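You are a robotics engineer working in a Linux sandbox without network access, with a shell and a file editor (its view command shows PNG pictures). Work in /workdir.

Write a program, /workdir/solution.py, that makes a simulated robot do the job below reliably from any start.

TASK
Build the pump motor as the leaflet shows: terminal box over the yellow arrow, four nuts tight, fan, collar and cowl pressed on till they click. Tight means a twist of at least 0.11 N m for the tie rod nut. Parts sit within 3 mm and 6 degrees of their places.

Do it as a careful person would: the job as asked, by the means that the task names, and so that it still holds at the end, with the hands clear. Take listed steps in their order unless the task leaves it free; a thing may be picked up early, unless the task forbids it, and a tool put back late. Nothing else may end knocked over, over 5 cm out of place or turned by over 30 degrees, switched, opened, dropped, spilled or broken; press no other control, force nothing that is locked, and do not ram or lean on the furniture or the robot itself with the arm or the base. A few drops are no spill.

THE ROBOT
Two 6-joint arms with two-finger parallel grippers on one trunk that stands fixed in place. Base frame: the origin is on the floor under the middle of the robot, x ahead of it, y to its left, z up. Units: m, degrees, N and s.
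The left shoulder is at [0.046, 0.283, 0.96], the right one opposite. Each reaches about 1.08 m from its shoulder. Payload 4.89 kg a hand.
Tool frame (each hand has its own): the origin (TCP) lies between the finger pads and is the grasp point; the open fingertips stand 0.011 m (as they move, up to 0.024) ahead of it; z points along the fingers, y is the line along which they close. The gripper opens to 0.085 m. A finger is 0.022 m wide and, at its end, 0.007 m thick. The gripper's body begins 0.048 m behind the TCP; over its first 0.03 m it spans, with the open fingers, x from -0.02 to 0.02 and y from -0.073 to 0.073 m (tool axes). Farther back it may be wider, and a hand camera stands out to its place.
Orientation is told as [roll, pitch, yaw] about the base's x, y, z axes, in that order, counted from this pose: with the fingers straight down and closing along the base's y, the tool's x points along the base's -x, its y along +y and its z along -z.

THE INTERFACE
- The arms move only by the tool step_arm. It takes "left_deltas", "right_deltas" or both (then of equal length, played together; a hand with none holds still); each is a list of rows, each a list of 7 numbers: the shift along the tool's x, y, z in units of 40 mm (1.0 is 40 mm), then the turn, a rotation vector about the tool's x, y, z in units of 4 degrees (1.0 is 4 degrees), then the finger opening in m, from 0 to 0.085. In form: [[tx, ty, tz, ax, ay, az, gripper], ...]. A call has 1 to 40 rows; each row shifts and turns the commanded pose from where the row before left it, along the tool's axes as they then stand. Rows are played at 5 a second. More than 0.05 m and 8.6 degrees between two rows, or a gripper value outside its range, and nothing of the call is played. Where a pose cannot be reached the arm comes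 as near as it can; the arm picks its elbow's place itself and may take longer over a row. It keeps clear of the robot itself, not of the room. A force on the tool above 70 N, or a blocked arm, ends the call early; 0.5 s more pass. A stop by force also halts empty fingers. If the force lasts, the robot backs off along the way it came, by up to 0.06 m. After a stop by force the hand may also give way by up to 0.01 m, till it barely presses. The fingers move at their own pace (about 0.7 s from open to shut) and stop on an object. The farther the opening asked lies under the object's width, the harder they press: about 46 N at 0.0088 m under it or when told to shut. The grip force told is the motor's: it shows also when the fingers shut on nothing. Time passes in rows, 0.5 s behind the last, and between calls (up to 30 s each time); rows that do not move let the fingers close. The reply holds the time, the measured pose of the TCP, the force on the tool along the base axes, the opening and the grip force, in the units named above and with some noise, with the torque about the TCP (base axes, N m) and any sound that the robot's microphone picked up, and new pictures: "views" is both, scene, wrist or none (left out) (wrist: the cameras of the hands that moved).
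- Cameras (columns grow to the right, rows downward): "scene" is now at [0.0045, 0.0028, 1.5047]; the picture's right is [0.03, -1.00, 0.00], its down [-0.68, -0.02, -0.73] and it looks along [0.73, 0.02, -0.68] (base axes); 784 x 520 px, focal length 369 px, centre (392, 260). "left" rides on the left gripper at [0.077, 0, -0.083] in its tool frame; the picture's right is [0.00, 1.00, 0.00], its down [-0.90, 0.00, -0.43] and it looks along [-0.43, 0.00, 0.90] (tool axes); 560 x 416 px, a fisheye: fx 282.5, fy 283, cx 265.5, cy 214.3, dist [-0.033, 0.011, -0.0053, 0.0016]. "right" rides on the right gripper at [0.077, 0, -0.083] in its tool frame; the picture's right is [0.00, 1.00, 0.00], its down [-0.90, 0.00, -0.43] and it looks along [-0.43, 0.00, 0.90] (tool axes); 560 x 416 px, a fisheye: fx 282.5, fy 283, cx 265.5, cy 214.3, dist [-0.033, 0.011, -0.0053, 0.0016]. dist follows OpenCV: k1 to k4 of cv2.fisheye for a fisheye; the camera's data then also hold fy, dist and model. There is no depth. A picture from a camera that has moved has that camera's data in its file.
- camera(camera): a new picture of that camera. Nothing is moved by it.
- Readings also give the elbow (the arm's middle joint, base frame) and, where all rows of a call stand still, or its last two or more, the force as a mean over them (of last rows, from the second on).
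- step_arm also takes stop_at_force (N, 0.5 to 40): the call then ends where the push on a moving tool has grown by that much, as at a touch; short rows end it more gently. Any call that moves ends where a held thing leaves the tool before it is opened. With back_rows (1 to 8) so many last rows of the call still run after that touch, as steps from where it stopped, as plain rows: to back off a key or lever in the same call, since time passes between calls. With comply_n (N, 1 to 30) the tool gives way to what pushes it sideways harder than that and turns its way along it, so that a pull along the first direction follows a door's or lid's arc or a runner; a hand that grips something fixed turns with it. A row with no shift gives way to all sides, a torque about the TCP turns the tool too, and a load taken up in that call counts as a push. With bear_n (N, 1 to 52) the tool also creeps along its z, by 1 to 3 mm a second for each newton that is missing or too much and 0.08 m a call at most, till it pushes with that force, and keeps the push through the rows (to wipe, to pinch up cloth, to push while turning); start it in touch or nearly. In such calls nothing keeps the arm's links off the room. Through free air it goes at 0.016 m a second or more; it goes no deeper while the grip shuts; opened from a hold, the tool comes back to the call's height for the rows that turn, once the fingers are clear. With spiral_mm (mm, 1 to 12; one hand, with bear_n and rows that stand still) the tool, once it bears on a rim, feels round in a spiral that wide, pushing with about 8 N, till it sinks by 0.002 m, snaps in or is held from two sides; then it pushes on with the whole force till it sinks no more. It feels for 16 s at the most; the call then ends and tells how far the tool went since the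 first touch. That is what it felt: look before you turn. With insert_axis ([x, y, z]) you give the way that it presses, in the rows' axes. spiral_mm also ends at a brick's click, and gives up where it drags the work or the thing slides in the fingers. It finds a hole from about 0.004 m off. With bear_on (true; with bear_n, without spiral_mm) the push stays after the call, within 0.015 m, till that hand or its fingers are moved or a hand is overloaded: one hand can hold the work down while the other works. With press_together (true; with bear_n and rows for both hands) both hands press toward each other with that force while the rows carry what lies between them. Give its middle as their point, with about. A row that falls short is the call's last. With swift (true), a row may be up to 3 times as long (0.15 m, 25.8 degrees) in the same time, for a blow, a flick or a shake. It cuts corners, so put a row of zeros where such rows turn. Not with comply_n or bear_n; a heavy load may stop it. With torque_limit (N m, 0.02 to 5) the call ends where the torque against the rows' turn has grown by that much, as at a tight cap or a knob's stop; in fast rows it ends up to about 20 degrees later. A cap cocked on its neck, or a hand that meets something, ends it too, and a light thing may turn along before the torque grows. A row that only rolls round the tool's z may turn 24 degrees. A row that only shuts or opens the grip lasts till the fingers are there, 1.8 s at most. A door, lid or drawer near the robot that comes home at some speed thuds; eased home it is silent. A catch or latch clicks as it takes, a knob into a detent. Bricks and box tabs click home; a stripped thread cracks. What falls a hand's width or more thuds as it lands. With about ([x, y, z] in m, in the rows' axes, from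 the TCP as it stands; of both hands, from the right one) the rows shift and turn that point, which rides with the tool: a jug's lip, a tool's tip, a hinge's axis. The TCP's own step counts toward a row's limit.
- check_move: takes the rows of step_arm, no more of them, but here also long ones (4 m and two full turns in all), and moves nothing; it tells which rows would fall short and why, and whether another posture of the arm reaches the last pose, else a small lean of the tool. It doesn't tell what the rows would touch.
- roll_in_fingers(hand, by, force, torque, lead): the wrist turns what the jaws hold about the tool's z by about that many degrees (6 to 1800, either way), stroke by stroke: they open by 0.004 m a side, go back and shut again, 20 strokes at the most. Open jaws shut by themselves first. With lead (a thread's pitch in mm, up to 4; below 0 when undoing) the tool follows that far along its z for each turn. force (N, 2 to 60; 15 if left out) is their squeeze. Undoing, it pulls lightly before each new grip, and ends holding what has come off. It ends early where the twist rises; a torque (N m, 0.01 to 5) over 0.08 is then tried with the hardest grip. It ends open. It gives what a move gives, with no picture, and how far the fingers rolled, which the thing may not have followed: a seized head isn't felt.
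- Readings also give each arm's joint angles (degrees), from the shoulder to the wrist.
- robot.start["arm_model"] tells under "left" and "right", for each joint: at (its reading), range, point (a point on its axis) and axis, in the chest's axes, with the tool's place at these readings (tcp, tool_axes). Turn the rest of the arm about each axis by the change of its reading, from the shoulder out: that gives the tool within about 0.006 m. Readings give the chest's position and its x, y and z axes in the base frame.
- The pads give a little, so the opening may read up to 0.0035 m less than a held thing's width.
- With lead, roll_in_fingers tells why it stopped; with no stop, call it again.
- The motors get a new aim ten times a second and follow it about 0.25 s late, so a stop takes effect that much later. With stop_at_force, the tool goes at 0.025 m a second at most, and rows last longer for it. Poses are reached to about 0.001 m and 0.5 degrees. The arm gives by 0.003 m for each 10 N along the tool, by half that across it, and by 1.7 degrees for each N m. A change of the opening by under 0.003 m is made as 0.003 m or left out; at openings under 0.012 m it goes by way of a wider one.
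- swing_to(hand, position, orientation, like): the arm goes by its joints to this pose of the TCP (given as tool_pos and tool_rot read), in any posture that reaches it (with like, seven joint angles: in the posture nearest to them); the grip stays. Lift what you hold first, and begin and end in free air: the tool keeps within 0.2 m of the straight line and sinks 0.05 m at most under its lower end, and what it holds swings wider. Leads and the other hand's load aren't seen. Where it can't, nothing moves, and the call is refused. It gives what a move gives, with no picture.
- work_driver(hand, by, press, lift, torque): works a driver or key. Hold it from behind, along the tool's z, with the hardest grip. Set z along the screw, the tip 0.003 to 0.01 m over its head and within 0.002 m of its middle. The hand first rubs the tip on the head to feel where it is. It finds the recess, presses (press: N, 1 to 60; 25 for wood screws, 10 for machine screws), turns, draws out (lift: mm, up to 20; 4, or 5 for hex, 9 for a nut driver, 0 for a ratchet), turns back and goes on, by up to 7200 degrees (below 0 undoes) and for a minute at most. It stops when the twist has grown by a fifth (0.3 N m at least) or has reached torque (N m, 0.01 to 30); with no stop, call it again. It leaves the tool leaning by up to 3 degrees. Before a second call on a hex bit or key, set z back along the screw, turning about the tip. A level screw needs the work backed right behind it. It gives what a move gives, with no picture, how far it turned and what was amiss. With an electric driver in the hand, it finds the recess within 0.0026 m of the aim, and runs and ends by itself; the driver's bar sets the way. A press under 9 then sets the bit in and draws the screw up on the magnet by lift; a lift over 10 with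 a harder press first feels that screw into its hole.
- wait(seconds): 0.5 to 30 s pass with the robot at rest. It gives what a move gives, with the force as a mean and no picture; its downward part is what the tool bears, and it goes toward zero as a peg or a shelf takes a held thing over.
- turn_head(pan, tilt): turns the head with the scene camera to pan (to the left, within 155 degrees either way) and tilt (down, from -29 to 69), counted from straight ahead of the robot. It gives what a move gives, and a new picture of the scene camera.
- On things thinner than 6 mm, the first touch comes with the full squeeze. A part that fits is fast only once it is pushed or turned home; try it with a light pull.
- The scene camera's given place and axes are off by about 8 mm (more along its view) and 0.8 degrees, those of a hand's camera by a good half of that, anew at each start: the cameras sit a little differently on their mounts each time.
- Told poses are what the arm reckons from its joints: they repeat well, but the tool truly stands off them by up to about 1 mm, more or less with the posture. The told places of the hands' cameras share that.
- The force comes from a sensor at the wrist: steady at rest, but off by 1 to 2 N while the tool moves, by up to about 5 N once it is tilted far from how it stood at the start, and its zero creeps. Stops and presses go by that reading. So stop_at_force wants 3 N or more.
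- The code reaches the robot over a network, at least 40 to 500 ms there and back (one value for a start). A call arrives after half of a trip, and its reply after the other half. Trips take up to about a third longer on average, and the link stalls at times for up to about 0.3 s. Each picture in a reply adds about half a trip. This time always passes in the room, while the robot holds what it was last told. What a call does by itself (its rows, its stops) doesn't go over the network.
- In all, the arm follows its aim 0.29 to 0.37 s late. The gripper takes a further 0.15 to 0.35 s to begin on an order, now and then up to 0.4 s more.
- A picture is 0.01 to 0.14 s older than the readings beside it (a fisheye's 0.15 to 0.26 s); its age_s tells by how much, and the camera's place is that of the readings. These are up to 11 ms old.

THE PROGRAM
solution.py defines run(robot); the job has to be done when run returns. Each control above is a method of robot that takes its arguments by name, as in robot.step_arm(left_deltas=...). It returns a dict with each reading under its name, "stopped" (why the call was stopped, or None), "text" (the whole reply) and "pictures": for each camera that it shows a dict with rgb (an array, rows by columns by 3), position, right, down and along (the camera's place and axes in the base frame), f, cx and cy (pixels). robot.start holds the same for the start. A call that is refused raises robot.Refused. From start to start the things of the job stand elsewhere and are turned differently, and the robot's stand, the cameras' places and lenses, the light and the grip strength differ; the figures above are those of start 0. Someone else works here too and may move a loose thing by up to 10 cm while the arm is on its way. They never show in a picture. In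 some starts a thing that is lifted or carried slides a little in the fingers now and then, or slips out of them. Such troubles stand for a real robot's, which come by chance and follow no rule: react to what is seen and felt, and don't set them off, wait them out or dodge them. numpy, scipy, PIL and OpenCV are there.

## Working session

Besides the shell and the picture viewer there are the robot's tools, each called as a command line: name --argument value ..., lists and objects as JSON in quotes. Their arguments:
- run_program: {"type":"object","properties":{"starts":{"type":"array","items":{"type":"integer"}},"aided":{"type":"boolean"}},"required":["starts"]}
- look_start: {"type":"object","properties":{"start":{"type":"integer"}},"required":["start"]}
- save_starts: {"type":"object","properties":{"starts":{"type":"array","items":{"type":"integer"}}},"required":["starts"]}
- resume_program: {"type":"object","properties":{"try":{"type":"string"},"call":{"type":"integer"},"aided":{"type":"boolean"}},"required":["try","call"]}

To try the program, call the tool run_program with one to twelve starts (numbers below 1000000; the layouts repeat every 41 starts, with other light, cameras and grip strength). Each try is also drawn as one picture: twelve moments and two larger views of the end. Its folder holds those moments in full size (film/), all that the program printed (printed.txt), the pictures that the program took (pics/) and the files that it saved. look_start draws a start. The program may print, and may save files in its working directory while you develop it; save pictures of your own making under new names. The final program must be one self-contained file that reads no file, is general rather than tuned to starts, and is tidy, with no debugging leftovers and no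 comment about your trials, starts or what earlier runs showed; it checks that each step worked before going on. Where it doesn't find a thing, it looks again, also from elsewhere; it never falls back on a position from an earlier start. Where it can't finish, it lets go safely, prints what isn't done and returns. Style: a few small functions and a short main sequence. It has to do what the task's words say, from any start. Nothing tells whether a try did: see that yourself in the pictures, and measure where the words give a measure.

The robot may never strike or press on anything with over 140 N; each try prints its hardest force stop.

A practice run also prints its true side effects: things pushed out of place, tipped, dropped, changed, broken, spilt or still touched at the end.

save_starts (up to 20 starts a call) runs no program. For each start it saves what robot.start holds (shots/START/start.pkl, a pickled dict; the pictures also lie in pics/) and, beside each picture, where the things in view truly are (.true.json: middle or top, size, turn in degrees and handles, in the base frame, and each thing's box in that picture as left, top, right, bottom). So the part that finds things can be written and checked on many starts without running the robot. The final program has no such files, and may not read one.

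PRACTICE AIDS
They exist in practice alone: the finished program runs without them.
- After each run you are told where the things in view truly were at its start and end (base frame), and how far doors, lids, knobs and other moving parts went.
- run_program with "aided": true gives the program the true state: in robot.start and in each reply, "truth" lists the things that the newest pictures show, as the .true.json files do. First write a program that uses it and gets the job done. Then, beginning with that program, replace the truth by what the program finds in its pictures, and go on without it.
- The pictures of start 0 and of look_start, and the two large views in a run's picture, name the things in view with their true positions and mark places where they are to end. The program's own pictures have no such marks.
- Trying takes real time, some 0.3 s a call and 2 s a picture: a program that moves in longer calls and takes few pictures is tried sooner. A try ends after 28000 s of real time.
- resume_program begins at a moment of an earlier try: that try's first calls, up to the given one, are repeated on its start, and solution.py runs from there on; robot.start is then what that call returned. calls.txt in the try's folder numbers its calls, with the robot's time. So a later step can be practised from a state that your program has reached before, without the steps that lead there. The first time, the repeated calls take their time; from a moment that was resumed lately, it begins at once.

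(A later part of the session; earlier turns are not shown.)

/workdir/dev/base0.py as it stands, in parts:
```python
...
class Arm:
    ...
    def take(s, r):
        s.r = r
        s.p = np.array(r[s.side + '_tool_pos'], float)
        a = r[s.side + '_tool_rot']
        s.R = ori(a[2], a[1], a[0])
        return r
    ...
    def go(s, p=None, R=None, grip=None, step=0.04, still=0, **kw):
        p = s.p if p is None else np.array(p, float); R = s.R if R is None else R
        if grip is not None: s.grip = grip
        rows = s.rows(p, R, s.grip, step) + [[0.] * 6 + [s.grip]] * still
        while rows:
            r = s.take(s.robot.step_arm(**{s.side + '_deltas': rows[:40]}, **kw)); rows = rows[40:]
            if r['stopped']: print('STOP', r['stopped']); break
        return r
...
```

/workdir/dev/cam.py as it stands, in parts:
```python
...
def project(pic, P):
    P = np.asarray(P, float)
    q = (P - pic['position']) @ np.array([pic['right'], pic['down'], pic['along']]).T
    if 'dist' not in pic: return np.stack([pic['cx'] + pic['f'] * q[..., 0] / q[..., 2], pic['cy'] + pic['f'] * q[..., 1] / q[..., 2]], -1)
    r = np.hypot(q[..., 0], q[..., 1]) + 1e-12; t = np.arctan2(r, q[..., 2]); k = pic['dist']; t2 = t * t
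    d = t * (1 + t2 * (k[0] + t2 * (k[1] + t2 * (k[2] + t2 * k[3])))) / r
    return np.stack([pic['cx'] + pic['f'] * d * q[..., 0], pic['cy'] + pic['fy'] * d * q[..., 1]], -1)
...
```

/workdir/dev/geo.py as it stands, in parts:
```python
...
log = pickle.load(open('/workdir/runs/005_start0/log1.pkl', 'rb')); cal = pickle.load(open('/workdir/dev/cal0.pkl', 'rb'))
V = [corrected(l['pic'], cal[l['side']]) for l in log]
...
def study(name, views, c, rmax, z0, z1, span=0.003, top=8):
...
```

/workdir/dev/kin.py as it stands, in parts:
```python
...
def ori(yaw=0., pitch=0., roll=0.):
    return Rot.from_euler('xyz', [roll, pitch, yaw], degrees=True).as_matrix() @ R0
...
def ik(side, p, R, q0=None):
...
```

View /tmp/m.png

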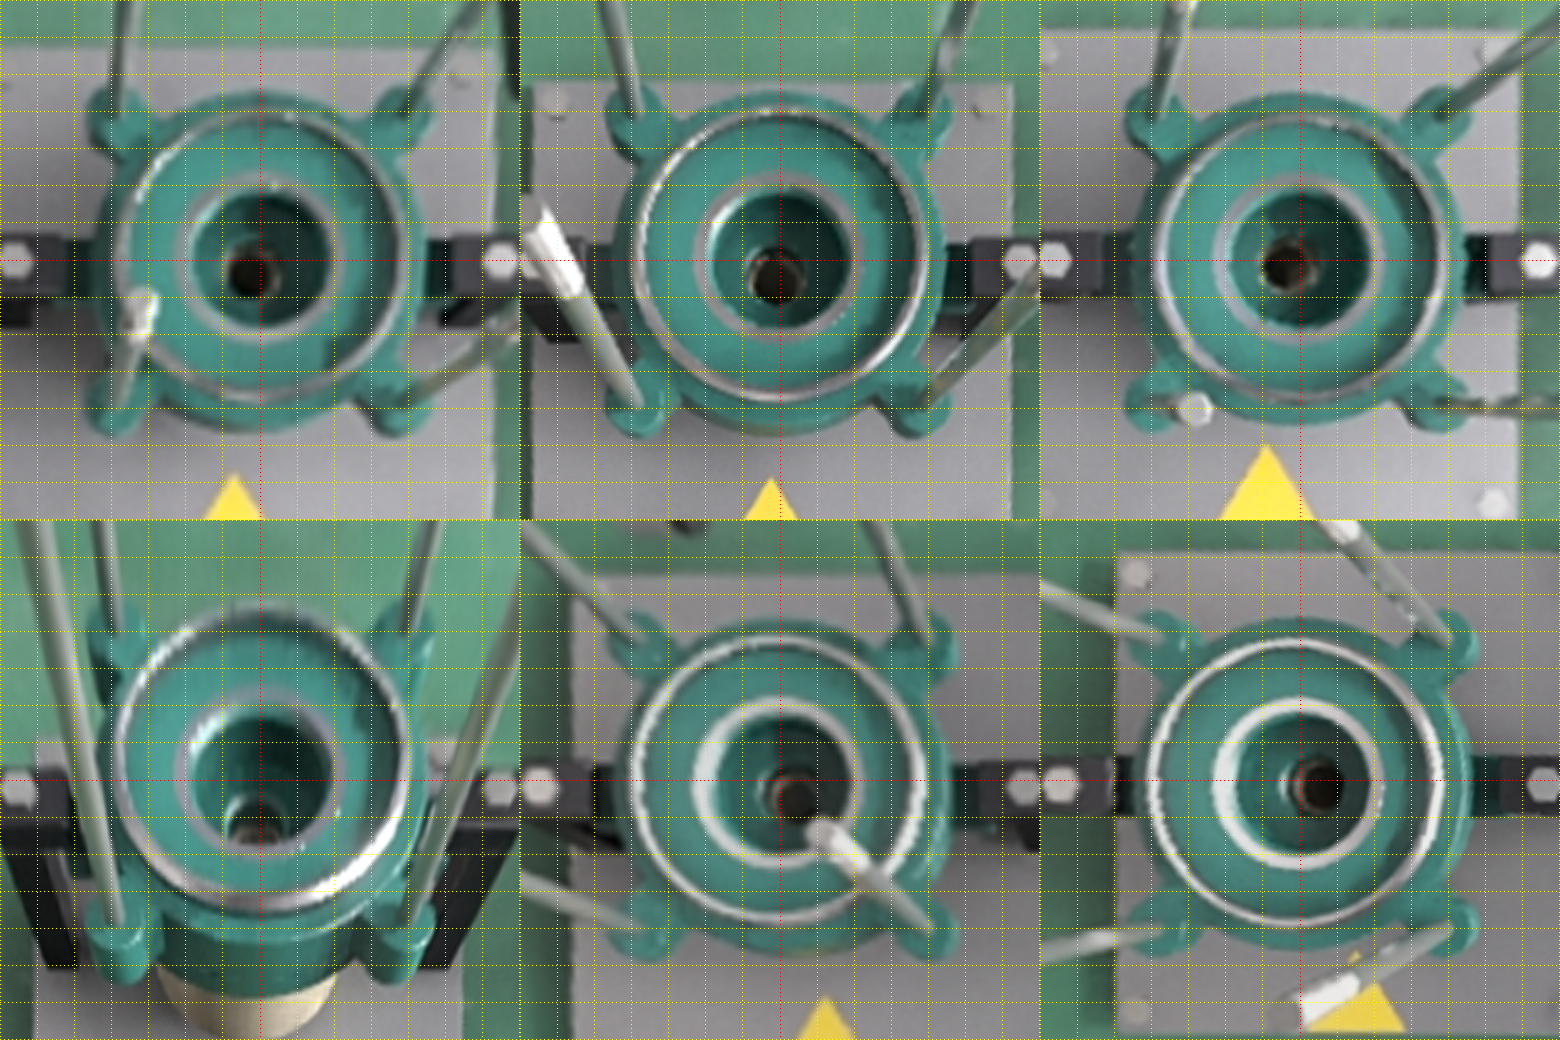

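```bash
cd /workdir; cat > /tmp/t.py <<'EOF'
import sys; sys.path.insert(0,'dev')
from geo import *
g = lambda *i: [V[k] for k in i]
study('jigL', g(0, 1, 2, 3), (0.85, 0.04), 0.05, 0.765, 0.80, 0.001, 12)
study('jigR', g(24, 25), (0.85, 0.04), 0.05, 0.765, 0.80, 0.001)
def back(i,P,half,xy,n=520):
    pic=log[i]['pic']; P=np.array(P,float); a = P - pic['position']; a /= np.linalg.norm(a)
    r = -np.array(pic['right']); r = r - a * (r @ a); r /= np.linalg.norm(r); d = np.cross(a, r)
    G=P+(xy[0]%520/(n-1)*2-1)*half*r+(xy[1]%520/(n-1)*2-1)*half*d
    return V[i]['position'],ray(V[i],project(pic,G))
def tri(name,P,half,obs):
    R=[back(i,P,half,xy) for i,xy in obs.items()]
    M=sum(np.eye(3)-np.outer(d,d) for o,d in R); b=sum((np.eye(3)-np.outer(d,d))@o for o,d in R); X=np.linalg.solve(M,b)
    print(name,np.round(X*1000,1),np.round([np.linalg.norm(np.cross(X-o,d))*1000 for o,d in R],1))
J=[0.855,0.05,0.80]
tri('rod far left',J,.11,{0:(199,70),1:(683,14),2:(1497,106),3:(185,537),24:(638,612),25:(1135,583)})
tri('rod near left',J,.11,{0:(203,295),1:(651,246),2:(1368,343),3:(149,571),24:(597,827),25:(1151,826)})
tri('rod near right',J,.11,{0:(449,293),1:(992,247),2:(1130,206)if 0 else (1130,206),24:(835,834),25:(1473,771)})
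tri('rod near right',J,.11,{0:(449,293),1:(992,247),24:(835,834),25:(1473,771)})
tri('rod far right',J,.11,{1:(940,14),3:(380,540),24:(855,593),25:(1388,551)})
tri('arrow tip',J,.11,{0:(267,402),1:(797,405),3:(284,958),24:(826,936)})
tri('arrow l',J,.11,{0:(235,461),1:(763,464),3:(241,1023),24:(787,993)})
tri('arrow r',J,.11,{0:(304,459),1:(833,464),3:(333,1023),24:(856,997)})
tri('bolt l',J,.11,{0:(123,270),2:(1388,123),3:(127,797),24:(677,802),25:(1267,692)})
tri('bolt r',J,.11,{0:(416,270),1:(945,270),2:(1242,371),3:(432,797),24:(967,802),25:(1321,965)})
tri('plate nl',J,.11,{0:(94,466),1:(625,467),3:(59,1028),24:(668,982)})
tri('plate nr',J,.11,{0:(432,455),1:(972,467),24:(1007,1013),2:(1380,483)})
tri('plate fl',J,.11,{0:(102,149),1:(661,181)})
S=[.864,-.203,.785]
tri('neck top l',S,.08,{14:(146,324),15:(658,286),16:(1210,238)})
tri('neck top r',S,.08,{14:(299,373),15:(828,333),16:(1395,237),17:(96+50,765)})
tri('neck/cover r',S,.08,{14:(289,418),15:(819,378),16:(1401,256),17:(96,766)})
tri('cover screw tl',S,.08,{14:(123,441),15:(622,412),16:(1214,326)})
tri('cover screw tr',S,.08,{14:(247,484),15:(767,465),16:(1395,326),17:(15,771)})
tri('cover screw bl',S,.08,{15:(656,461),16:(1224,479)})
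tri('cover screw br',S,.08,{15:(770,503),16:(1383,477),17:(50,883)})
tri('cover corner r',S,.08,{14:(274,483),15:(797,454),16:(1425,300),17:(25,777)})
tri('cover corner l',S,.08,{14:(103,424),15:(600,383),16:(1182,300)})
R=[.87,.24,.83]
for nm,a,b in [('top',(780,1074),(1300,1073)),('step1',(780,1182),(1299,1183)),('step2',(778,1238),(1298,1242))]: tri('rotor '+nm,R,.1,{5:a,6:b})
W=[.73,.37,.755]
tri('ridge nl',W,.04,{9:(1256,389),10:(213,878)})
tri('ridge nr',W,.04,{9:(1334,390),10:(297,878)})
tri('ridge fl',W,.04,{9:(1260,74),10:(223,672)})
tri('base nl',W,.04,{9:(1150,410),10:(79,945),11:(960,940)})
tri('base nr',W,.04,{9:(1435,412),10:(429,946)})
tri('base fl',W,.04,{9:(1158,65),10:(134,701),11:(552,880)})
EOF
python3 /tmp/t.py
```

```text
jigL [849.88  39.75  18.11 790.86]
   c 849.89 39.73 r 18.10 z 790.87  s 1.57
   c 850.21 39.90 r 35.84 z 795.08  s 1.31
   c 849.97 40.03 r 39.42 z 794.34  s 1.19
   c 850.61 40.07 r 5.91 z 773.46  s 1.19
   c 849.50 39.68 r 7.63 z 782.14  s 1.00
   c 850.32 40.30 r 23.35 z 791.83  s 0.95
   c 850.36 40.32 r 45.06 z 790.82  s 0.91
   c 850.90 41.27 r 21.24 z 783.22  s 0.89
   c 847.14 41.80 r 17.42 z 802.56  s 0.99
   c 850.52 39.91 r 40.40 z 798.54  s 0.80
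   c 850.32 40.26 r 44.71 z 776.33  s 0.78
   c 851.35 39.61 r 44.99 z 789.37  s 0.84
jigR [849.06  39.85  18.51 789.56]
   c 849.02 39.78 r 18.51 z 789.77  s 1.70
   c 848.91 39.72 r 35.78 z 795.26  s 1.65
   c 848.89 39.36 r 38.98 z 795.00  s 1.53
   c 849.73 39.65 r 36.63 z 798.41  s 1.48
   c 848.89 40.00 r 23.13 z 792.06  s 1.46
   c 849.36 39.71 r 38.49 z 789.50  s 1.38
   c 848.65 39.75 r 20.46 z 798.22  s 1.36
   c 849.26 39.51 r 20.68 z 784.58  s 1.27
rod far left [834.9  58.3 922.6] [35.4  9.4 36.8 33.4 26.5 22.9]
rod near left [810.1  68.5 876.6] [10.8 13.2 10.5 14.  13.8 58.3]
rod near right [837.2  16.7 895. ] [30.5 31.7 78.1 33.5 48.8]
rod near right [826.6  -2.  892.9] [17.3 17.5 18.7 52.9]
rod far right [868.2  10.6 906.5] [ 3.6 19.  16.8 29.1]
arrow tip [797.6  40.1 748.7] [0.5 0.6 0.2 1.1]
arrow l [771.2  56.1 749.2] [0.5 1.  0.2 1.6]
arrow r [771.6  24.1 748. ] [0.3 0.8 0.4 0.9]
bolt l [829.4  69.7 847.9] [34.7 60.6 43.4  2.7 17. ]
bolt r [839.2   1.3 815.7] [ 15.3  15.3 104.4  23.7  29.9  30.6]
plate nl [770.9 118.7 746.9] [1.2 0.1 0.5 1.6]
plate nr [771.1  27.6 915. ] [11.5  7.8 74.9 83.3]
plate fl [928.8 119.5 746.9] [0.7 0.7]
neck top l [ 840.3 -170.6  805.5] [0.3 0.3 0.1]
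neck top r [ 826.8 -214.5  804.9] [0.5 0.5 0.1 0.7]
neck/cover r [ 814.6 -211.1  805.5] [1.3 0.5 1.4 0.5]
cover screw tl [ 807.7 -164.6  801.1] [0.2 0.2 0.1]
cover screw tr [ 795.3 -199.1  801.2] [0.9 0.2 1.  0.9]
cover screw bl [ 808.  -164.6  758.6] [0.6 0.6]
cover screw br [ 795.3 -199.3  759. ] [0.3 0.9 1.2]
cover corner r [ 797.  -206.5  804. ] [1.6 0.8 1.1 0.6]
cover corner l [ 812.6 -159.6  805.5] [0.6 0.8 0.3]
rotor top [869.6 239.9 904.4] [0.1 0.1]
rotor step1 [869.9 239.6 870.9] [0.2 0.2]
rotor step2 [870.1 240.3 849.7] [0.7 0.7]
ridge nl [704.7 376.3 752.5] [0.1 0.1]
ridge nr [704.6 364.5 752.6] [0.4 0.4]
ridge fl [755.6 376.2 753.8] [0.1 0.1]
base nl [700.3 394.5 744.1] [0.3 0.2 0.2]
base nr [700.2 346.5 743.7] [0.1 0.1]
base fl [759.8 394.3 744.7] [0.3 0.2 0.3]
```

```bash
cd /workdir; python3 - <<'EOF'
s=open('/tmp/t.py').read().split("J=[0.855")[0].replace("study(","#study(")
s+='''
J=[0.855,0.05,0.80]
tri('rod far left',J,.11,{0:(199,70),1:(683,14),2:(1130,206),3:(185,537),24:(638,612),25:(1388,551)})
tri('rod near left',J,.11,{0:(203,295),1:(651,246),2:(1368,343),3:(149,571),24:(597,827),25:(1135,583)})
tri('rod near right',J,.11,{0:(449,293),1:(992,247),2:(1497,106),24:(835,834),25:(1151,826)})
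tri('rod far right',J,.11,{1:(940,14),3:(380,540),24:(855,593),25:(1473,771)})
tri('bolt l',J,.11,{0:(123,270),2:(1242,371),3:(127,797),24:(677,802),25:(1267,692)})
tri('bolt r',J,.11,{0:(416,270),1:(945,270),2:(1388,123),3:(432,797),24:(967,802),25:(1321,965)})
tri('plate nr',J,.11,{0:(432,455),1:(972,467),24:(1007,1013),2:(1525,207)})
tri('ear near l',J,.11,{0:(188,356),1:(706,356),3:(179,858),24:(720,882)})
H=[.828,.364,.75]
for nm,a,b in [('fl',(143,80),(687,156)),('fr',(417,129),(918,179)),('nl',(85,356),(572,320)),('nr',(373,409),(930,373))]: tri('shield '+nm,H,.07,{7:a,8:b})
F=[.889,-.355,.75]
tri('blade',F,.05,{18:(580,729),19:(1104,766)})
tri('blade',F,.05,{18:(957,700),19:(1440,700)})
'''
exec(s)
EOF
python3 -c "
import sys; sys.path.insert(0,'dev')
from kin import *
for side in ['left','right']:
  for d in [(1,-1),(1,1),(-1,-1),(-1,1),(0,0)]:
   for z in (0.875,0.89,0.91):
    p=(0.85+d[0]*.039,.04+d[1]*.039,z)
    o=[]
    for tilt in [0,2,4,6,8,10,15]:
        az=np.arctan2(p[1]-(.42 if side=='left' else -.42),p[0]-.06)+(.15 if side=='left' else -.15)
        q,e=ik(side,np.array(p),ori(np.degrees(az),-tilt)); o.append('%3d:%s'%(tilt,('e%3.0f'%q[3] if e<0.5 else '-%3.0f'%e)))
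    print(side,np.round(p,3),round(np.degrees(az)),*o)
"
```

```text
rod far left [888.2  79.  886.4] [0.3 0.4 0.6 0.3 0.4 0.5]
rod near left [810.6  79.3 886.1] [0.4 0.2 1.  0.7 0.8 0.5]
rod near right [810.8   1.3 885. ] [0.7 0.4 0.5 1.4 0.3]
rod far right [888.5   1.5 885.8] [1.3 0.4 1.  0.4]
bolt l [849.6 106.2 788.7] [0.9 0.9 0.5 1.  1.1]
bolt r [849.8 -25.7 788.9] [0.7 0.7 0.4 0.4 0.7 0.8]
plate nr [771.  -40.1 743.2] [0.5 0.3 0.4 0.3]
ear near l [812.1  79.2 787.4] [0.6 0.9 0.2 0.3]
shield fl [873.5 395.9 752. ] [0.1 0.1]
shield fr [859.6 319.  751.7] [0.4 0.4]
shield nl [797.2 410.3 751.3] [0. 0.]
shield nr [783.  333.2 751.7] [0.2 0.2]
blade [ 889.1 -315.5  751.5] [0. 0.]
blade [ 910.9 -386.2  751. ] [0.3 0.3]
left [0.889 0.001 0.875] -18   0:- 13   2:-  6   4:e  4   6:e 17   8:e 24  10:e 29  15:e 39
left [0.889 0.001 0.89 ] -18   0:- 15   2:-  8   4:-  2   6:e 15   8:e 22  10:e 28  15:e 38
left [0.889 0.001 0.91 ] -18   0:- 18   2:- 12   4:-  5   6:e  9   8:e 19  10:e 25  15:e 36
left [0.889 0.079 0.875] -14   0:e 22   2:e 28   4:e 33   6:e 37   8:e 40  10:e 44  15:e 51
left [0.889 0.079 0.89 ] -14   0:e 20   2:e 26   4:e 31   6:e 35   8:e 39  10:e 43  15:e 50
left [0.889 0.079 0.91 ] -14   0:e 16   2:e 23   4:e 29   6:e 33   8:e 37  10:e 41  15:e 49
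left [0.811 0.001 0.875] -21   0:e 41   2:e 44   4:e 47   6:e 50   8:e 53  10:e 56  15:e 62
left [0.811 0.001 0.89 ] -21   0:e 39   2:e 43   4:e 46   6:e 49   8:e 52  10:e 55  15:e 61
left [0.811 0.001 0.91 ] -21   0:e 37   2:e 41   4:e 45   6:e 48   8:e 51  10:e 54  15:e 60
left [0.811 0.079 0.875] -16   0:e 53   2:e 56   4:e 58   6:e 61   8:e 63  10:e 66  15:e 71
left [0.811 0.079 0.89 ] -16   0:e 52   2:e 55   4:e 58   6:e 60   8:e 62  10:e 65  15:e 70
left [0.811 0.079 0.91 ] -16   0:e 50   2:e 53   4:e 56   6:e 59   8:e 61  10:e 64  15:e 69
left [0.85  0.04  0.875] -17   0:e 34   2:e 38   4:e 41   6:e 45   8:e 48  10:e 51  15:e 57
left [0.85 0.04 0.89] -17   0:e 32   2:e 36   4:e 40   6:e 44   8:e 47  10:e 50  15:e 56
left [0.85 0.04 0.91] -17   0:e 30   2:e 34   4:e 38   6:e 42   8:e 45  10:e 48  15:e 55
right [0.889 0.001 0.875] 18   0:- 14   2:-  7   4:e  2   6:e 17   8:e 24  10:e 29  15:e 39
right [0.889 0.001 0.89 ] 18   0:- 16   2:-  9   4:-  2   6:e 14   8:e 22  10:e 27  15:e 38
right [0.889 0.001 0.91 ] 18   0:- 19   2:- 12   4:-  6   6:e  7   8:e 18  10:e 25  15:e 36
right [0.889 0.079 0.875] 22   0:- 42   2:- 35   4:- 29   6:- 22   8:- 16  10:-  9  15:e 17
right [0.889 0.079 0.89 ] 22   0:- 44   2:- 37   4:- 31   6:- 24   8:- 18  10:- 11  15:e 14
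right [0.889 0.079 0.91 ] 22   0:- 47   2:- 41   4:- 34   6:- 27   8:- 21  10:- 14  15:e  9
right [0.811 0.001 0.875] 21   0:e 40   2:e 44   4:e 47   6:e 50   8:e 53  10:e 56  15:e 62
right [0.811 0.001 0.89 ] 21   0:e 39   2:e 43   4:e 46   6:e 49   8:e 52  10:e 55  15:e 61
right [0.811 0.001 0.91 ] 21   0:e 37   2:e 41   4:e 44   6:e 48   8:e 51  10:e 53  15:e 60
right [0.811 0.079 0.875] 25   0:e 18   2:e 25   4:e 30   6:e 34   8:e 38  10:e 42  15:e 49
right [0.811 0.079 0.89 ] 25   0:e 15   2:e 23   4:e 28   6:e 33   8:e 37  10:e 41  15:e 48
right [0.811 0.079 0.91 ] 25   0:e  9   2:e 19   4:e 26   6:e 31   8:e 35  10:e 39  15:e 47
right [0.85  0.04  0.875] 22   0:-  2   2:e 15   4:e 22   6:e 28   8:e 33  10:e 37  15:e 45
right [0.85 0.04 0.89] 22   0:-  4   2:e 11   4:e 20   6:e 26   8:e 31  10:e 35  15:e 44
right [0.85 0.04 0.91] 22   0:-  7   2:-  1   4:e 16   6:e 23   8:e 29  10:e 33  15:e 42
```

```bash
cd /workdir; cat dev/base0.py > solution.py; cat >> solution.py <<'EOF'
import pickle, os, time
def run(robot):
    print(os.getcwd(), os.listdir('.'), os.path.exists('/workdir/dev/cal0.pkl'))
    t0 = time.time()
    L, A = Arm(robot, 'left'), Arm(robot, 'right')
    def show(tag, p, R):
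        print(tag, np.round((A.p - p) * 1000, 1), np.round(np.degrees(Rot.from_matrix(A.R @ R.T).as_rotvec()), 1), A.r['right_ft_force'], A.r['time_s'])
    for p, R in [(np.array([0.65, -0.2, 0.9]), ori(0, -10)), (np.array([0.66, -0.42, 0.82]), ori(20, -15))]:
        A.go(p, R); show('go', p, R)
        for i in range(2): A.take(robot.wait(seconds=0.5)); show('wait', p, R)
        for i in range(2): A.take(robot.step_arm(right_deltas=[[0] * 6 + [0.085]])); show('zero', p, R)
        for i in range(4): A.go(p, R); show('again', p, R)
    for w in (0.085, 0.05, 0.035, 0.02, 0.01, 0.0):
        A.go([0.66, -0.42, 0.772], ori(), grip=w, still=4)
        r = A.go([0.66, -0.42, 0.745], step=0.002, stop_at_force=4)
        print(w, r['right_gripper_width'], A.p, r['right_ft_force'])
        r = A.take(robot.wait(seconds=0.5)); print('   ', A.p, r['right_ft_force'])
        if w == 0.085: print(r['text'])
        for k in range(2):
            r = A.take(robot.step_arm(right_deltas=[[0, 0, 0.001 / 0.04, 0, 0, 0, w]] + [[0] * 6 + [w]] * 2)); print('   ', A.p, r['right_ft_force'])
    A.go([0.66, -0.42, 0.85])
    print(robot.check_move(right_deltas=[[-10, 0, 0, 0, 0, 0, 0.02]]))
    print(time.time() - t0)
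EOF
```

```text
(no output)
```

run_program --starts '[0]'

```text
start 0: the program ran to its end; ended at 79 s after 50 calls; force stops 0; side effects: none; picture: runs/006_start0/film.png
truly, at the start (base frame, m): wave washer middle [0.73, 0.37, 0.755], turned -90.0 degrees; orange-sealed bearing middle [0.672, 0.224, 0.745], turned -96.0 degrees; orange-sealed bearing middle [0.671, 0.288, 0.745], turned -119.0 degrees; motor rotor middle [0.87, 0.24, 0.825], turned -90.0 degrees; upright stator housing middle [0.864, -0.203, 0.778], turned -109.0 degrees; rear end shield middle [0.828, 0.364, 0.749], turned -100.0 degrees; cooling fan middle [0.889, -0.355, 0.751], turned -91.0 degrees; fan collar middle [0.672, -0.32, 0.744], turned -84.0 degrees; fan cowl middle [1.017, -0.279, 0.765], turned -93.0 degrees; nut driver middle [0.664, -0.013, 0.755], turned -94.0 degrees
truly, at the end (base frame, m): wave washer middle [0.73, 0.37, 0.755], turned -90.0 degrees; orange-sealed bearing middle [0.672, 0.224, 0.745], turned -96.0 degrees; orange-sealed bearing middle [0.671, 0.288, 0.745], turned -119.0 degrees; motor rotor middle [0.87, 0.24, 0.825], turned -90.0 degrees; upright stator housing middle [0.864, -0.203, 0.778], turned -109.0 degrees; rear end shield middle [0.828, 0.364, 0.749], turned -100.0 degrees; tie rod nut middle [0.719, -0.113, 0.745], turned -115.0 degrees; tie rod nut middle [0.722, -0.154, 0.745], turned -70.0 degrees; tie rod nut middle [0.725, -0.206, 0.745], turned -28.0 degrees; tie rod nut middle [0.701, -0.243, 0.745], turned -85.0 degrees; cooling fan middle [0.889, -0.355, 0.751], turned -91.0 degrees; fan collar middle [0.672, -0.32, 0.744], turned -84.0 degrees; fan cowl middle [1.017, -0.279, 0.765], turned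 -93.0 degrees; nut driver middle [0.664, -0.013, 0.755], turned -94.0 degrees
 -13.3]
right_elbow: [0.303, -0.4691, 1.305]
chest position: [-0.0, 0.0001, 0.9599]
chest axes: [[1.0, 0.0, 0.0], [0.0, 1.0, 0.0], [0.0, 0.0, 1.0]]
head pan, tilt: [1.8, 43.0]
    [ 0.6602 -0.4203  0.7507] [-0.3, 0.5, 3.1]
    [ 0.6603 -0.4202  0.7507] [-1.5, 0.5, 5.5]
STOP stopped in row 7 (right hand): the force on the tool changed by as much as was asked; the commanded pose now lies on the row's line, as far along as the tool got
0.05 0.0501 [ 0.6597 -0.4201  0.7607] [-0.1, -0.8, 1.0]
    [ 0.6597 -0.42    0.7607] [0.0, -0.8, 0.4]
    [ 0.6597 -0.4201  0.7606] [-0.4, -0.6, 3.0]
    [ 0.6597 -0.4201  0.7606] [-1.5, -0.9, 5.3]
STOP stopped in row 6 (right hand): the force on the tool changed by as much as was asked; the commanded pose now lies on the row's line, as far along as the tool got
0.035 0.0347 [ 0.6603 -0.4202  0.7629] [0.1, 0.1, 1.5]
    [ 0.6603 -0.4202  0.7629] [0.4, -0.1, 1.0]
    [ 0.6603 -0.4202  0.7629] [-0.2, 0.0, 3.3]
    [ 0.6603 -0.4202  0.7628] [-1.1, -0.2, 6.0]
STOP stopped in row 6 (right hand): the force on the tool changed by as much as was asked; the commanded pose now lies on the row's line, as far along as the tool got
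0.02 0.0204 [ 0.66   -0.4202  0.7638] [-0.5, 0.1, 0.3]
    [ 0.66   -0.4202  0.7638] [-0.3, 0.2, 0.0]
    [ 0.66   -0.4202  0.7638] [-0.6, 0.2, 2.6]
    [ 0.66   -0.4202  0.7638] [-1.3, 0.2, 4.8]
STOP stopped in row 6 (right hand): the force on the tool changed by as much as was asked; the commanded pose now lies on the row's line, as far along as the tool got
0.01 0.0104 [ 0.6602 -0.4202  0.7638] [-0.8, -0.5, 1.0]
    [ 0.6602 -0.4202  0.7639] [-0.6, -0.6, 0.5]
    [ 0.6602 -0.4202  0.7638] [-1.1, -0.4, 3.1]
    [ 0.6602 -0.4202  0.7638] [-2.2, -0.1, 5.6]
STOP stopped in row 5 (right hand): the force on the tool changed by as much as was asked; the commanded pose now lies on the row's line, as far along as the tool got
0.0 0.0 [ 0.6591 -0.42    0.7637] [0.0, -0.7, 1.6]
    [ 0.6591 -0.42    0.7637] [-0.3, -0.9, 0.4]
    [ 0.6591 -0.42    0.7636] [-0.6, -0.4, 2.8]
    [ 0.6591 -0.42    0.7636] [-1.2, -0.4, 5.7]
{'stopped': None, 'text': 'right hand would fall short: row 1 (row 1: joint 3 at its end (1 is at the shoulder); short by 0.082 m and 0.0 degrees; no clear posture reaches the last pose from here)', 'right hand would fall short': 'row 1 (row 1: joint 3 at its end (1 is at the shoulder); short by 0.082 m and 0.0 degrees; no clear posture reaches the last pose from here)', 'pictures': {}}
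43.41904950141907
```

```bash
cd /workdir; head -42 runs/006_start0/printed.txt | cut -c1-200
```

```text
/workdir/runs/006_start0 ['.link', 'solution.py', 'printed.txt', 'pics'] True
go [-0.1  0.7  0.3] [-0.1  0.2 -0.1] [-0.5, 0.3, 0.4] 2.3
wait [-0.2  0.5  0. ] [ 0.   0.1 -0.1] [-0.5, 0.0, 0.2] 3.5
wait [-0.2  0.5  0. ] [ 0.   0.1 -0.1] [-0.2, 0.0, 0.7] 4.9
zero [-0.2  0.5  0. ] [ 0.   0.1 -0.1] [-0.5, -0.3, 0.4] 6.1
zero [-0.2  0.5  0. ] [ 0.   0.1 -0.1] [-0.3, -0.3, 0.6] 7.3
again [-0.2  0.5  0. ] [ 0.   0.1 -0.1] [-0.2, -0.4, 0.7] 8.4
again [-0.1 -0.7  0. ] [ 0.   0.1 -0.1] [0.6, -0.2, 0.5] 9.6
again [0.8 0.8 0.1] [ 0.  -0.4  0.4] [-0.2, 0.3, -0.2] 10.8
again [ 0.  -0.5  0. ] [ 0.   0.1 -0.1] [-1.0, -0.2, -0.6] 12.0
go [-1.  -0.7 -0.1] [ 0.3  0.  -0.1] [-0.4, 0.4, 0.0] 14.2
wait [-1.  -0.4  0. ] [ 0.2  0.1 -0.1] [-0.2, 0.7, -0.3] 15.5
wait [-1.  -0.4  0. ] [ 0.2  0.1 -0.1] [-0.2, 0.8, 0.3] 16.8
zero [-1.  -0.4  0. ] [ 0.2  0.1 -0.1] [-0.5, 0.8, 0.0] 18.0
zero [-1.  -0.4  0. ] [ 0.2  0.1 -0.1] [-0.1, 0.5, 0.5] 19.2
again [ 0.  -0.2  0.2] [-0.2  0.   0.1] [-0.6, 0.5, -0.2] 20.4
again [-0.1  0.6 -0.7] [-0.1  0.1  0.2] [-0.8, 0.6, 0.1] 21.5
again [ 1.  -0.4  0.2] [ 0.2  0.1 -0.2] [-0.8, -0.5, 0.5] 22.7
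again [-0.2  0.4  0.1] [ 0.2  0.1 -0.1] [-1.2, -0.7, 0.0] 23.9
STOP stopped in row 14 (right hand): the force on the tool changed by as much as was asked; the commanded pose now lies on the row's line, as far along as the tool got
0.085 0.0851 [ 0.6602 -0.4202  0.7508] [0.0, 0.5, 1.4]
    [ 0.6602 -0.4202  0.7508] [-0.9, 0.8, 0.7]
time_s: 31.3
left_tool_pos: [0.5073, 0.2387, 1.0937]
left_tool_rot: [0.0, 0.0, 0.0]
left_ft_force: [-0.2, 0.4, 0.5]
left_mean force: [-0.1, 0.35, 0.12]
left_torque: [-0.07, -0.04, -0.01]
left_gripper_width: 0.0851
left_finger_force: 0.0
left_joint angles: [5.9, -3.4, 0.0, 100.6, 97.1, 90.0, 5.9]
left_elbow: [0.0337, 0.4159, 1.3841]
right_tool_pos: [0.6602, -0.4202, 0.7508]
right_tool_rot: [0.0, -0.3, 0.4]
right_ft_force: [-0.9, 0.8, 0.7]
right_mean force: [-0.28, 0.54, 0.85]
right_torque: [-0.09, -0.13, 0.01]
right_gripper_width: 0.0851
right_finger_force: 0.3
right_joint angles: [-12.9, 35.7, 0.0, 107.3, 143.3, 89.9, -13.3]
right_elbow: [0.303, -0.4691, 1.305]
chest position: [-0.0, 0.0001, 0.9599]
```

```bash
cd /workdir; cat dev/base0.py > solution.py; cat >> solution.py <<'EOF'
import pickle, os, time
def run(robot):
    A = Arm(robot, 'left')
    p, R = np.array([0.80, 0.04, 0.93]), ori(0, -10)
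    A.go(p, R, still=3)
    c = p.copy()
    def step(d, n=1, still=2):
        nonlocal c
        d = np.array(d) / 1000
        c = c + d
        A.take(robot.step_arm(left_deltas=[[*(R.T @ d / 0.04 / n), 0, 0, 0, 0.085]] * n + [[0] * 6 + [0.085]] * still))
        print(np.round((c - p) * 1000, 1), np.round((A.p - c) * 1000, 1), np.round(np.degrees(Rot.from_matrix(A.R @ R.T).as_rotvec()), 1), A.r['left_joint angles'], A.r['time_s'])
    step([0, 0, 0])
    for d in ([0, .3, 0], [0, -.3, 0], [.3, 0, 0], [-.3, 0, 0]):
        for i in range(8): step(d)
    for d in ([0, 0, 10], [0, 0, -10], [0, 0, 10], [0, 0, -10], [0, 5, 0], [0, -5, 0], [5, 0, 0], [-5, 0, 0]):
        step(d, 1)
    for d in ([0, 0, 10], [0, 0, -10], [0, 0, 10], [0, 0, -10], [0, 5, 0], [0, -5, 0], [5, 0, 0], [-5, 0, 0]):
        step(d, 10)
EOF
```

```text
(no output)
```

run_program --starts '[0]'

```text
start 0: the program ran to its end; ended at 96 s after 50 calls; force stops 0; side effects: none; picture: runs/007_start0/film.png
truly, at the start (base frame, m): wave washer middle [0.73, 0.37, 0.755], turned -90.0 degrees; orange-sealed bearing middle [0.672, 0.224, 0.745], turned -96.0 degrees; orange-sealed bearing middle [0.671, 0.288, 0.745], turned -119.0 degrees; motor rotor middle [0.87, 0.24, 0.825], turned -90.0 degrees; upright stator housing middle [0.864, -0.203, 0.778], turned -109.0 degrees; rear end shield middle [0.828, 0.364, 0.749], turned -100.0 degrees; cooling fan middle [0.889, -0.355, 0.751], turned -91.0 degrees; fan collar middle [0.672, -0.32, 0.744], turned -84.0 degrees; fan cowl middle [1.017, -0.279, 0.765], turned -93.0 degrees; nut driver middle [0.664, -0.013, 0.755], turned -94.0 degrees
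truly, at the end (base frame, m): wave washer middle [0.73, 0.37, 0.755], turned -90.0 degrees; orange-sealed bearing middle [0.672, 0.224, 0.745], turned -96.0 degrees; orange-sealed bearing middle [0.671, 0.288, 0.745], turned -119.0 degrees; motor rotor middle [0.87, 0.24, 0.825], turned -90.0 degrees; upright stator housing middle [0.864, -0.203, 0.778], turned -109.0 degrees; rear end shield middle [0.828, 0.364, 0.749], turned -100.0 degrees; cooling fan middle [0.889, -0.355, 0.751], turned -91.0 degrees; fan collar middle [0.672, -0.32, 0.744], turned -84.0 degrees; fan cowl middle [1.017, -0.279, 0.765], turned -93.0 degrees; nut driver middle [0.664, -0.013, 0.755], turned -94.0 degrees
, 46.5, 0.0, 58.5, 114.4, 93.5, 18.7] 40.2
[2.1 0.  0. ] [-0.2 -0.1 -0.1] [ 0.2 -0.1  0.1] [18.9, 46.4, 0.0, 58.5, 114.4, 93.5, 18.7] 41.8
[2.4 0.  0. ] [-0.5 -0.1 -0.1] [ 0.2 -0.1  0.1] [18.9, 46.4, 0.0, 58.5, 114.4, 93.5, 18.7] 43.3
[2.1 0.  0. ] [-0.2 -0.1 -0.1] [ 0.2 -0.1  0.1] [18.9, 46.4, 0.0, 58.5, 114.4, 93.5, 18.7] 45.0
[1.8 0.  0. ] [ 0.1 -0.1 -0.1] [ 0.2 -0.1  0.1] [18.9, 46.4, 0.0, 58.5, 114.4, 93.5, 18.7] 46.6
[1.5 0.  0. ] [ 0.4 -0.1 -0.1] [ 0.2 -0.1  0.1] [18.9, 46.4, 0.0, 58.5, 114.4, 93.5, 18.7] 48.1
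[1.2 0.  0. ] [-0.3 -0.2  0. ] [ 0.2 -0.1  0.1] [18.9, 46.3, 0.0, 58.7, 114.5, 93.5, 18.8] 49.8
[0.9 0.  0. ] [ 0.  -0.2 -0.1] [ 0.2 -0.1  0.1] [18.9, 46.3, 0.0, 58.7, 114.5, 93.5, 18.8] 51.4
[0.6 0.  0. ] [ 0.3 -0.2 -0.1] [ 0.2 -0.1  0.1] [18.9, 46.3, 0.0, 58.7, 114.5, 93.5, 18.8] 52.9
[0.3 0.  0. ] [-0.4 -0.2 -0.1] [ 0.2 -0.1  0.1] [18.9, 46.2, 0.0, 59.0, 114.6, 93.5, 18.8] 54.5
[0. 0. 0.] [-0.1 -0.2 -0.2] [ 0.2 -0.1  0.1] [18.9, 46.2, 0.0, 59.0, 114.6, 93.5, 18.8] 56.1
[ 0.  0. 10.] [ 0.  -0.3  0.4] [ 0.2 -0.1  0.1] [18.9, 45.8, 0.0, 58.1, 113.4, 93.5, 18.8] 57.6
[0. 0. 0.] [ 0.  -0.4  0.3] [ 0.2 -0.1  0.1] [18.9, 46.2, 0.0, 58.9, 114.6, 93.5, 18.8] 59.2
[ 0.  0. 10.] [ 0.  -0.2 -0.2] [ 0.2 -0.1  0.1] [18.9, 45.8, 0.0, 58.2, 113.4, 93.5, 18.8] 60.8
[0. 0. 0.] [-0.1 -0.4  0.2] [ 0.2 -0.1  0.1] [18.9, 46.2, 0.0, 59.0, 114.6, 93.5, 18.8] 62.4
[0. 5. 0.] [-0.1 -0.3  0. ] [ 0.2 -0.1  0.1] [18.6, 45.8, 0.0, 59.7, 114.9, 93.4, 18.5] 64.0
[0. 0. 0.] [-0.2 -0.4  0.4] [ 0.2 -0.1  0.1] [18.9, 46.2, 0.0, 59.0, 114.6, 93.5, 18.8] 65.6
[5. 0. 0.] [-0.4 -0.2  0.1] [ 0.2 -0.1  0.1] [18.8, 46.8, 0.0, 57.8, 114.1, 93.4, 18.7] 67.1
[0. 0. 0.] [-0.5 -0.2  0.1] [ 0.2 -0.1  0.1] [19.0, 46.1, 0.0, 59.1, 114.6, 93.5, 18.8] 68.7
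[ 0.  0. 10.] [ 0.4 -0.5 -0. ] [ 0.2 -0.1  0.1] [18.9, 45.8, 0.0, 58.1, 113.4, 93.5, 18.8] 72.1
[0. 0. 0.] [-0.1 -0.2  0.2] [ 0.2 -0.1  0.1] [18.9, 46.2, 0.0, 59.0, 114.6, 93.5, 18.8] 75.5
[ 0.  0. 10.] [-0.1 -0.3  0.5] [ 0.2 -0.1  0.1] [19.0, 45.7, 0.0, 58.2, 113.4, 93.5, 18.8] 78.9
[0. 0. 0.] [-0.2 -0.4  0. ] [ 0.2 -0.1  0.1] [19.0, 46.1, 0.0, 59.0, 114.6, 93.5, 18.8] 82.3
[0. 5. 0.] [-0.4 -0.7  0.2] [ 0.2 -0.1  0.1] [18.6, 45.8, 0.0, 59.7, 114.9, 93.4, 18.5] 85.7
[0. 0. 0.] [-0.3 -0.4  0.2] [ 0.2 -0.1  0.1] [19.0, 46.1, 0.0, 59.0, 114.6, 93.5, 18.8] 89.1
[5. 0. 0.] [-0.5 -0.3  0.2] [ 0.2 -0.1  0.1] [18.8, 46.8, 0.0, 57.8, 114.0, 93.4, 18.7] 92.6
[0. 0. 0.] [ 0.3 -0.3  0.1] [ 0.2 -0.1  0.1] [18.9, 46.2, 0.0, 58.9, 114.5, 93.5, 18.8] 96.0
```

```bash
cd /workdir; cat $(ls -d runs/*/ | tail -1)printed.txt | head -30 | cut -c1-200
```

```text
[0. 0. 0.] [ 0.1 -0.2  0. ] [ 0.2 -0.1  0.1] [18.9, 46.2, 0.0, 59.0, 114.6, 93.5, 18.8] 5.1
[0.  0.3 0. ] [ 0.1 -0.5  0. ] [ 0.2 -0.1  0.1] [18.9, 46.2, 0.0, 59.0, 114.6, 93.5, 18.8] 6.6
[0.  0.6 0. ] [ 0.1 -0.8  0. ] [ 0.2 -0.1  0.1] [18.9, 46.2, 0.0, 59.0, 114.6, 93.5, 18.8] 8.2
[0.  0.9 0. ] [ 0.1 -0.  -0.1] [ 0.2 -0.1  0.1] [18.9, 46.1, 0.0, 59.1, 114.7, 93.5, 18.7] 9.8
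[0.  1.2 0. ] [ 0.1 -0.3 -0.1] [ 0.2 -0.1  0.1] [18.9, 46.1, 0.0, 59.1, 114.7, 93.5, 18.7] 11.3
[0.  1.5 0. ] [ 0.1 -0.6 -0.1] [ 0.2 -0.1  0.1] [18.9, 46.1, 0.0, 59.1, 114.7, 93.5, 18.7] 12.9
[0.  1.8 0. ] [-0.2 -0.  -0.2] [ 0.2 -0.1  0.1] [18.8, 46.0, 0.0, 59.3, 114.7, 93.4, 18.7] 14.5
[0.  2.1 0. ] [-0.3 -0.3 -0.2] [ 0.2 -0.1  0.1] [18.8, 46.0, 0.0, 59.3, 114.7, 93.4, 18.7] 16.1
[0.  2.4 0. ] [-0.3 -0.6 -0.2] [ 0.2 -0.1  0.1] [18.8, 46.0, 0.0, 59.3, 114.7, 93.4, 18.7] 17.6
[0.  2.1 0. ] [-0.3 -0.3 -0.2] [ 0.2 -0.1  0.1] [18.8, 46.0, 0.0, 59.3, 114.7, 93.4, 18.7] 19.3
[0.  1.8 0. ] [-0.3 -0.  -0.2] [ 0.2 -0.1  0.1] [18.8, 46.0, 0.0, 59.3, 114.7, 93.4, 18.7] 20.9
[0.  1.5 0. ] [-0.3  0.3 -0.2] [ 0.2 -0.1  0.1] [18.8, 46.0, 0.0, 59.3, 114.7, 93.4, 18.7] 22.5
[0.  1.2 0. ] [ 0.  -0.6 -0.1] [ 0.2 -0.1  0.1] [18.9, 46.1, 0.0, 59.1, 114.7, 93.5, 18.7] 24.2
[0.  0.9 0. ] [ 0.  -0.2 -0.1] [ 0.2 -0.1  0.1] [18.9, 46.1, 0.0, 59.1, 114.7, 93.5, 18.7] 25.8
[0.  0.6 0. ] [ 0.   0.1 -0.1] [ 0.2 -0.1  0.1] [18.9, 46.1, 0.0, 59.1, 114.7, 93.5, 18.7] 27.4
[0.  0.3 0. ] [-0.1 -0.5  0. ] [ 0.2 -0.1  0.1] [18.9, 46.2, 0.0, 59.0, 114.6, 93.5, 18.8] 28.9
[0. 0. 0.] [-0.1 -0.2  0. ] [ 0.2 -0.1  0.1] [18.9, 46.2, 0.0, 59.0, 114.6, 93.5, 18.8] 30.5
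[0.3 0.  0. ] [-0.4 -0.2  0. ] [ 0.2 -0.1  0.1] [18.9, 46.2, 0.0, 59.0, 114.6, 93.5, 18.8] 32.1
[0.6 0.  0. ] [-0.7 -0.2  0. ] [ 0.2 -0.1  0.1] [18.9, 46.2, 0.0, 59.0, 114.6, 93.5, 18.8] 33.8
[0.9 0.  0. ] [ 0.1 -0.3  0. ] [ 0.2 -0.1  0.1] [18.9, 46.3, 0.0, 58.7, 114.5, 93.5, 18.8] 35.5
[1.2 0.  0. ] [-0.2 -0.3  0. ] [ 0.2 -0.1  0.1] [18.9, 46.3, 0.0, 58.7, 114.5, 93.5, 18.8] 37.0
[1.5 0.  0. ] [-0.5 -0.3  0. ] [ 0.2 -0.1  0.1] [18.9, 46.3, 0.0, 58.7, 114.5, 93.5, 18.8] 38.6
[1.8 0.  0. ] [ 0.1 -0.1 -0.1] [ 0.2 -0.1  0.1] [18.9, 46.5, 0.0, 58.5, 114.4, 93.5, 18.7] 40.2
[2.1 0.  0. ] [-0.2 -0.1 -0.1] [ 0.2 -0.1  0.1] [18.9, 46.4, 0.0, 58.5, 114.4, 93.5, 18.7] 41.8
[2.4 0.  0. ] [-0.5 -0.1 -0.1] [ 0.2 -0.1  0.1] [18.9, 46.4, 0.0, 58.5, 114.4, 93.5, 18.7] 43.3
[2.1 0.  0. ] [-0.2 -0.1 -0.1] [ 0.2 -0.1  0.1] [18.9, 46.4, 0.0, 58.5, 114.4, 93.5, 18.7] 45.0
[1.8 0.  0. ] [ 0.1 -0.1 -0.1] [ 0.2 -0.1  0.1] [18.9, 46.4, 0.0, 58.5, 114.4, 93.5, 18.7] 46.6
[1.5 0.  0. ] [ 0.4 -0.1 -0.1] [ 0.2 -0.1  0.1] [18.9, 46.4, 0.0, 58.5, 114.4, 93.5, 18.7] 48.1
[1.2 0.  0. ] [-0.3 -0.2  0. ] [ 0.2 -0.1  0.1] [18.9, 46.3, 0.0, 58.7, 114.5, 93.5, 18.8] 49.8
[0.9 0.  0. ] [ 0.  -0.2 -0.1] [ 0.2 -0.1  0.1] [18.9, 46.3, 0.0, 58.7, 114.5, 93.5, 18.8] 51.4
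```

```bash
cd /workdir; cat > dev/base1.py <<'EOF'
import sys, pickle, time
sys.path.insert(0, '/workdir/dev')
import numpy as np, cv2
from scipy.spatial.transform import Rotation as Rot
from cam import *
R0 = np.diag([-1., 1., -1.]); UP = np.array([0, 0, 1.]); TABLE = 0.74
def ori(yaw=0., tilt=0., roll=0.):
    return Rot.from_euler('xyz', [roll, -tilt, yaw], degrees=True).as_matrix() @ R0
def ext(w):
    return float(np.sqrt(0.057 ** 2 - (w / 2 - 0.006) ** 2) - 0.033)
def mm(a): return np.round(np.asarray(a) * 1000, 1)
class Arm:
    def __init__(s, robot, side):
        s.robot, s.side = robot, side
        s.take(robot.start); s.grip = 0.085
    def take(s, r):
        s.r = r
        s.p = np.array(r[s.side + '_tool_pos'], float)
        a = r[s.side + '_tool_rot']
        s.R = ori(a[2], -a[1], a[0]); s.w = r[s.side + '_gripper_width']
        s.F = np.array(r.get(s.side + '_mean force', r[s.side + '_ft_force'])); s.T = np.array(r[s.side + '_torque'])
        return r
    def rows(s, p, R, grip, step=0.04, turn=8., p0=None, Ra=None, n=None):
        p0 = s.p if p0 is None else p0; Ra = s.R if Ra is None else Ra
        rv = Rot.from_matrix(Ra.T @ R).as_rotvec()
        n = n or int(max(1, np.ceil(np.linalg.norm(p - p0) / step), np.ceil(np.degrees(np.linalg.norm(rv)) / turn)))
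        out = []
        for i in range(n):
            Ri = Ra @ Rot.from_rotvec(rv * i / n).as_matrix()
            out.append([*(Ri.T @ (p - p0) / n / 0.04), *(np.degrees(rv) / n / 4), grip])
        return [[float(x) for x in r] for r in out]
    def play(s, rows, **kw):
        while rows:
            r = s.take(s.robot.step_arm(**{s.side + '_deltas': rows[:40]}, **kw)); rows = rows[40:]
            if r['stopped']: print('  STOP', r['stopped'][:150]); break
        return r
    def go(s, p=None, R=None, grip=None, step=0.04, still=0, **kw):
        p = s.p if p is None else np.array(p, float); R = s.R if R is None else R
        if grip is not None: s.grip = grip
        return s.play(s.rows(p, R, s.grip, step) + [[0.] * 6 + [s.grip]] * still, **kw)
    def by(s, d, **kw): return s.go(s.p + np.array(d), **kw)
    def fine(s, p, R, **kw):
        p = np.array(p, float)
        s.go(p + UP * 0.006, R, **kw); s.go(p + UP * 0.003, R); s.go(p, R, still=1)
    def jaw(s, w, n=1):
        s.grip = w; return s.play([[0.] * 6 + [w]] * n)
    def hold(s, n=3, **kw): return s.play([[0.] * 6 + [s.grip]] * n, **kw)
    def look(s):
        return s.robot.camera(camera=s.side)['pictures'][s.side]
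    def show(s, tag):
        extra = {k: v for k, v in s.r.items() if not k.startswith(('left_', 'right_', 'chest', 'head', 'left joints', 'right joints')) and k not in ('text', 'stopped', 'time_s', 'pictures', 'truth', 'arm_model')}
        print(tag, mm(s.p), s.r[s.side + '_tool_rot'], 'w', s.w, s.r[s.side + '_finger_force'], 'F', s.F, 'T', s.T, 't', s.r['time_s'], extra or '')
    def truth(s, name, near):
        T = [t for c in (s.side,) for t in s.robot.camera(camera=c)['truth']['things' if 0 else slice(None)] if name in t['name']]
        return min(T, key=lambda t: np.linalg.norm(np.array(t['centre'][:2]) - near[:2]))
def tcp(point, R, w, back=0.):
    """TCP that puts the spot 'back' behind the fingertips at point"""
    return np.array(point, float) - R[:, 2] * (ext(w) - back)
EOF
cat dev/base1.py > solution.py; cat >> solution.py <<'EOF'
def run(robot):
    L, A = Arm(robot, 'left'), Arm(robot, 'right')
    print(str(robot.start['truth'])[:300])
    J = np.array([0.850, 0.040]); V = ori()
    # observer
    A.go([0.70, -0.12, 1.0]); A.go([0.76, -0.08, 0.90], ori(50, 40))
    # washer
    L.go([0.73, 0.37, 0.95], V, grip=0.044)
    L.fine(tcp([0.73, 0.370, 0.752], V, 0.034), V); L.look(); L.show('at washer')
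    L.jaw(0.032); L.hold(); L.show('gripped'); 
    L.by([0, 0, 0.03], step=0.01); L.look(); L.by([0, 0, 0.15]); L.show('lifted')
    L.go([*J, 0.95], V); L.go([*J, 0.84], V)
    L.fine(tcp([*J, 0.7925], V, 0.034), V); L.look(); A.look(); L.show('over seat')
    L.jaw(0.040); L.hold(); L.show('released'); L.look()
    L.go([*J, 0.95], V, grip=0.06); L.go([0.88, 0.04, 0.93], V, still=2); L.look()
    # bearing
    B = [0.671, 0.288]
    L.go([*B, 0.95], V); L.go([*B, 0.80], V, grip=0.05, still=2)
    print(robot.camera(camera='left')['truth'])
    L.fine(tcp([*B, 0.7465], V, 0.035), V); L.show('at bearing')
    L.jaw(0.02); L.hold(); L.show('gripped'); L.look()
    L.by([0, 0, 0.03], step=0.01); L.look(); L.by([0, 0, 0.15]); L.show('lifted')
    L.go([*J, 0.95], V); L.go([*J, 0.84], V)
    L.fine(tcp([*J, 0.7995], V, 0.035), V); L.look(); A.look(); L.show('over seat')
    L.by([0, 0, -0.012], step=0.002, stop_at_force=8); L.show('down'); L.look(); A.look()
    L.jaw(0.042); L.hold(); L.show('released'); L.look(); A.look()
    L.go([*J, 0.85], V); L.look()
    L.jaw(0.008); L.fine(tcp([*J, 0.80], V, 0.008), V)
    L.by([0, 0, -0.02], step=0.002, stop_at_force=5); L.show('touch')
    L.hold(10, bear_n=30); L.show('press'); L.look()
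    L.by([0, 0, 0.03], step=0.01);L.go([*J, 0.95], V, grip=0.06); L.go([0.88, 0.04, 0.93], V, still=2); L.look()
EOF
```

```text
(no output)
```

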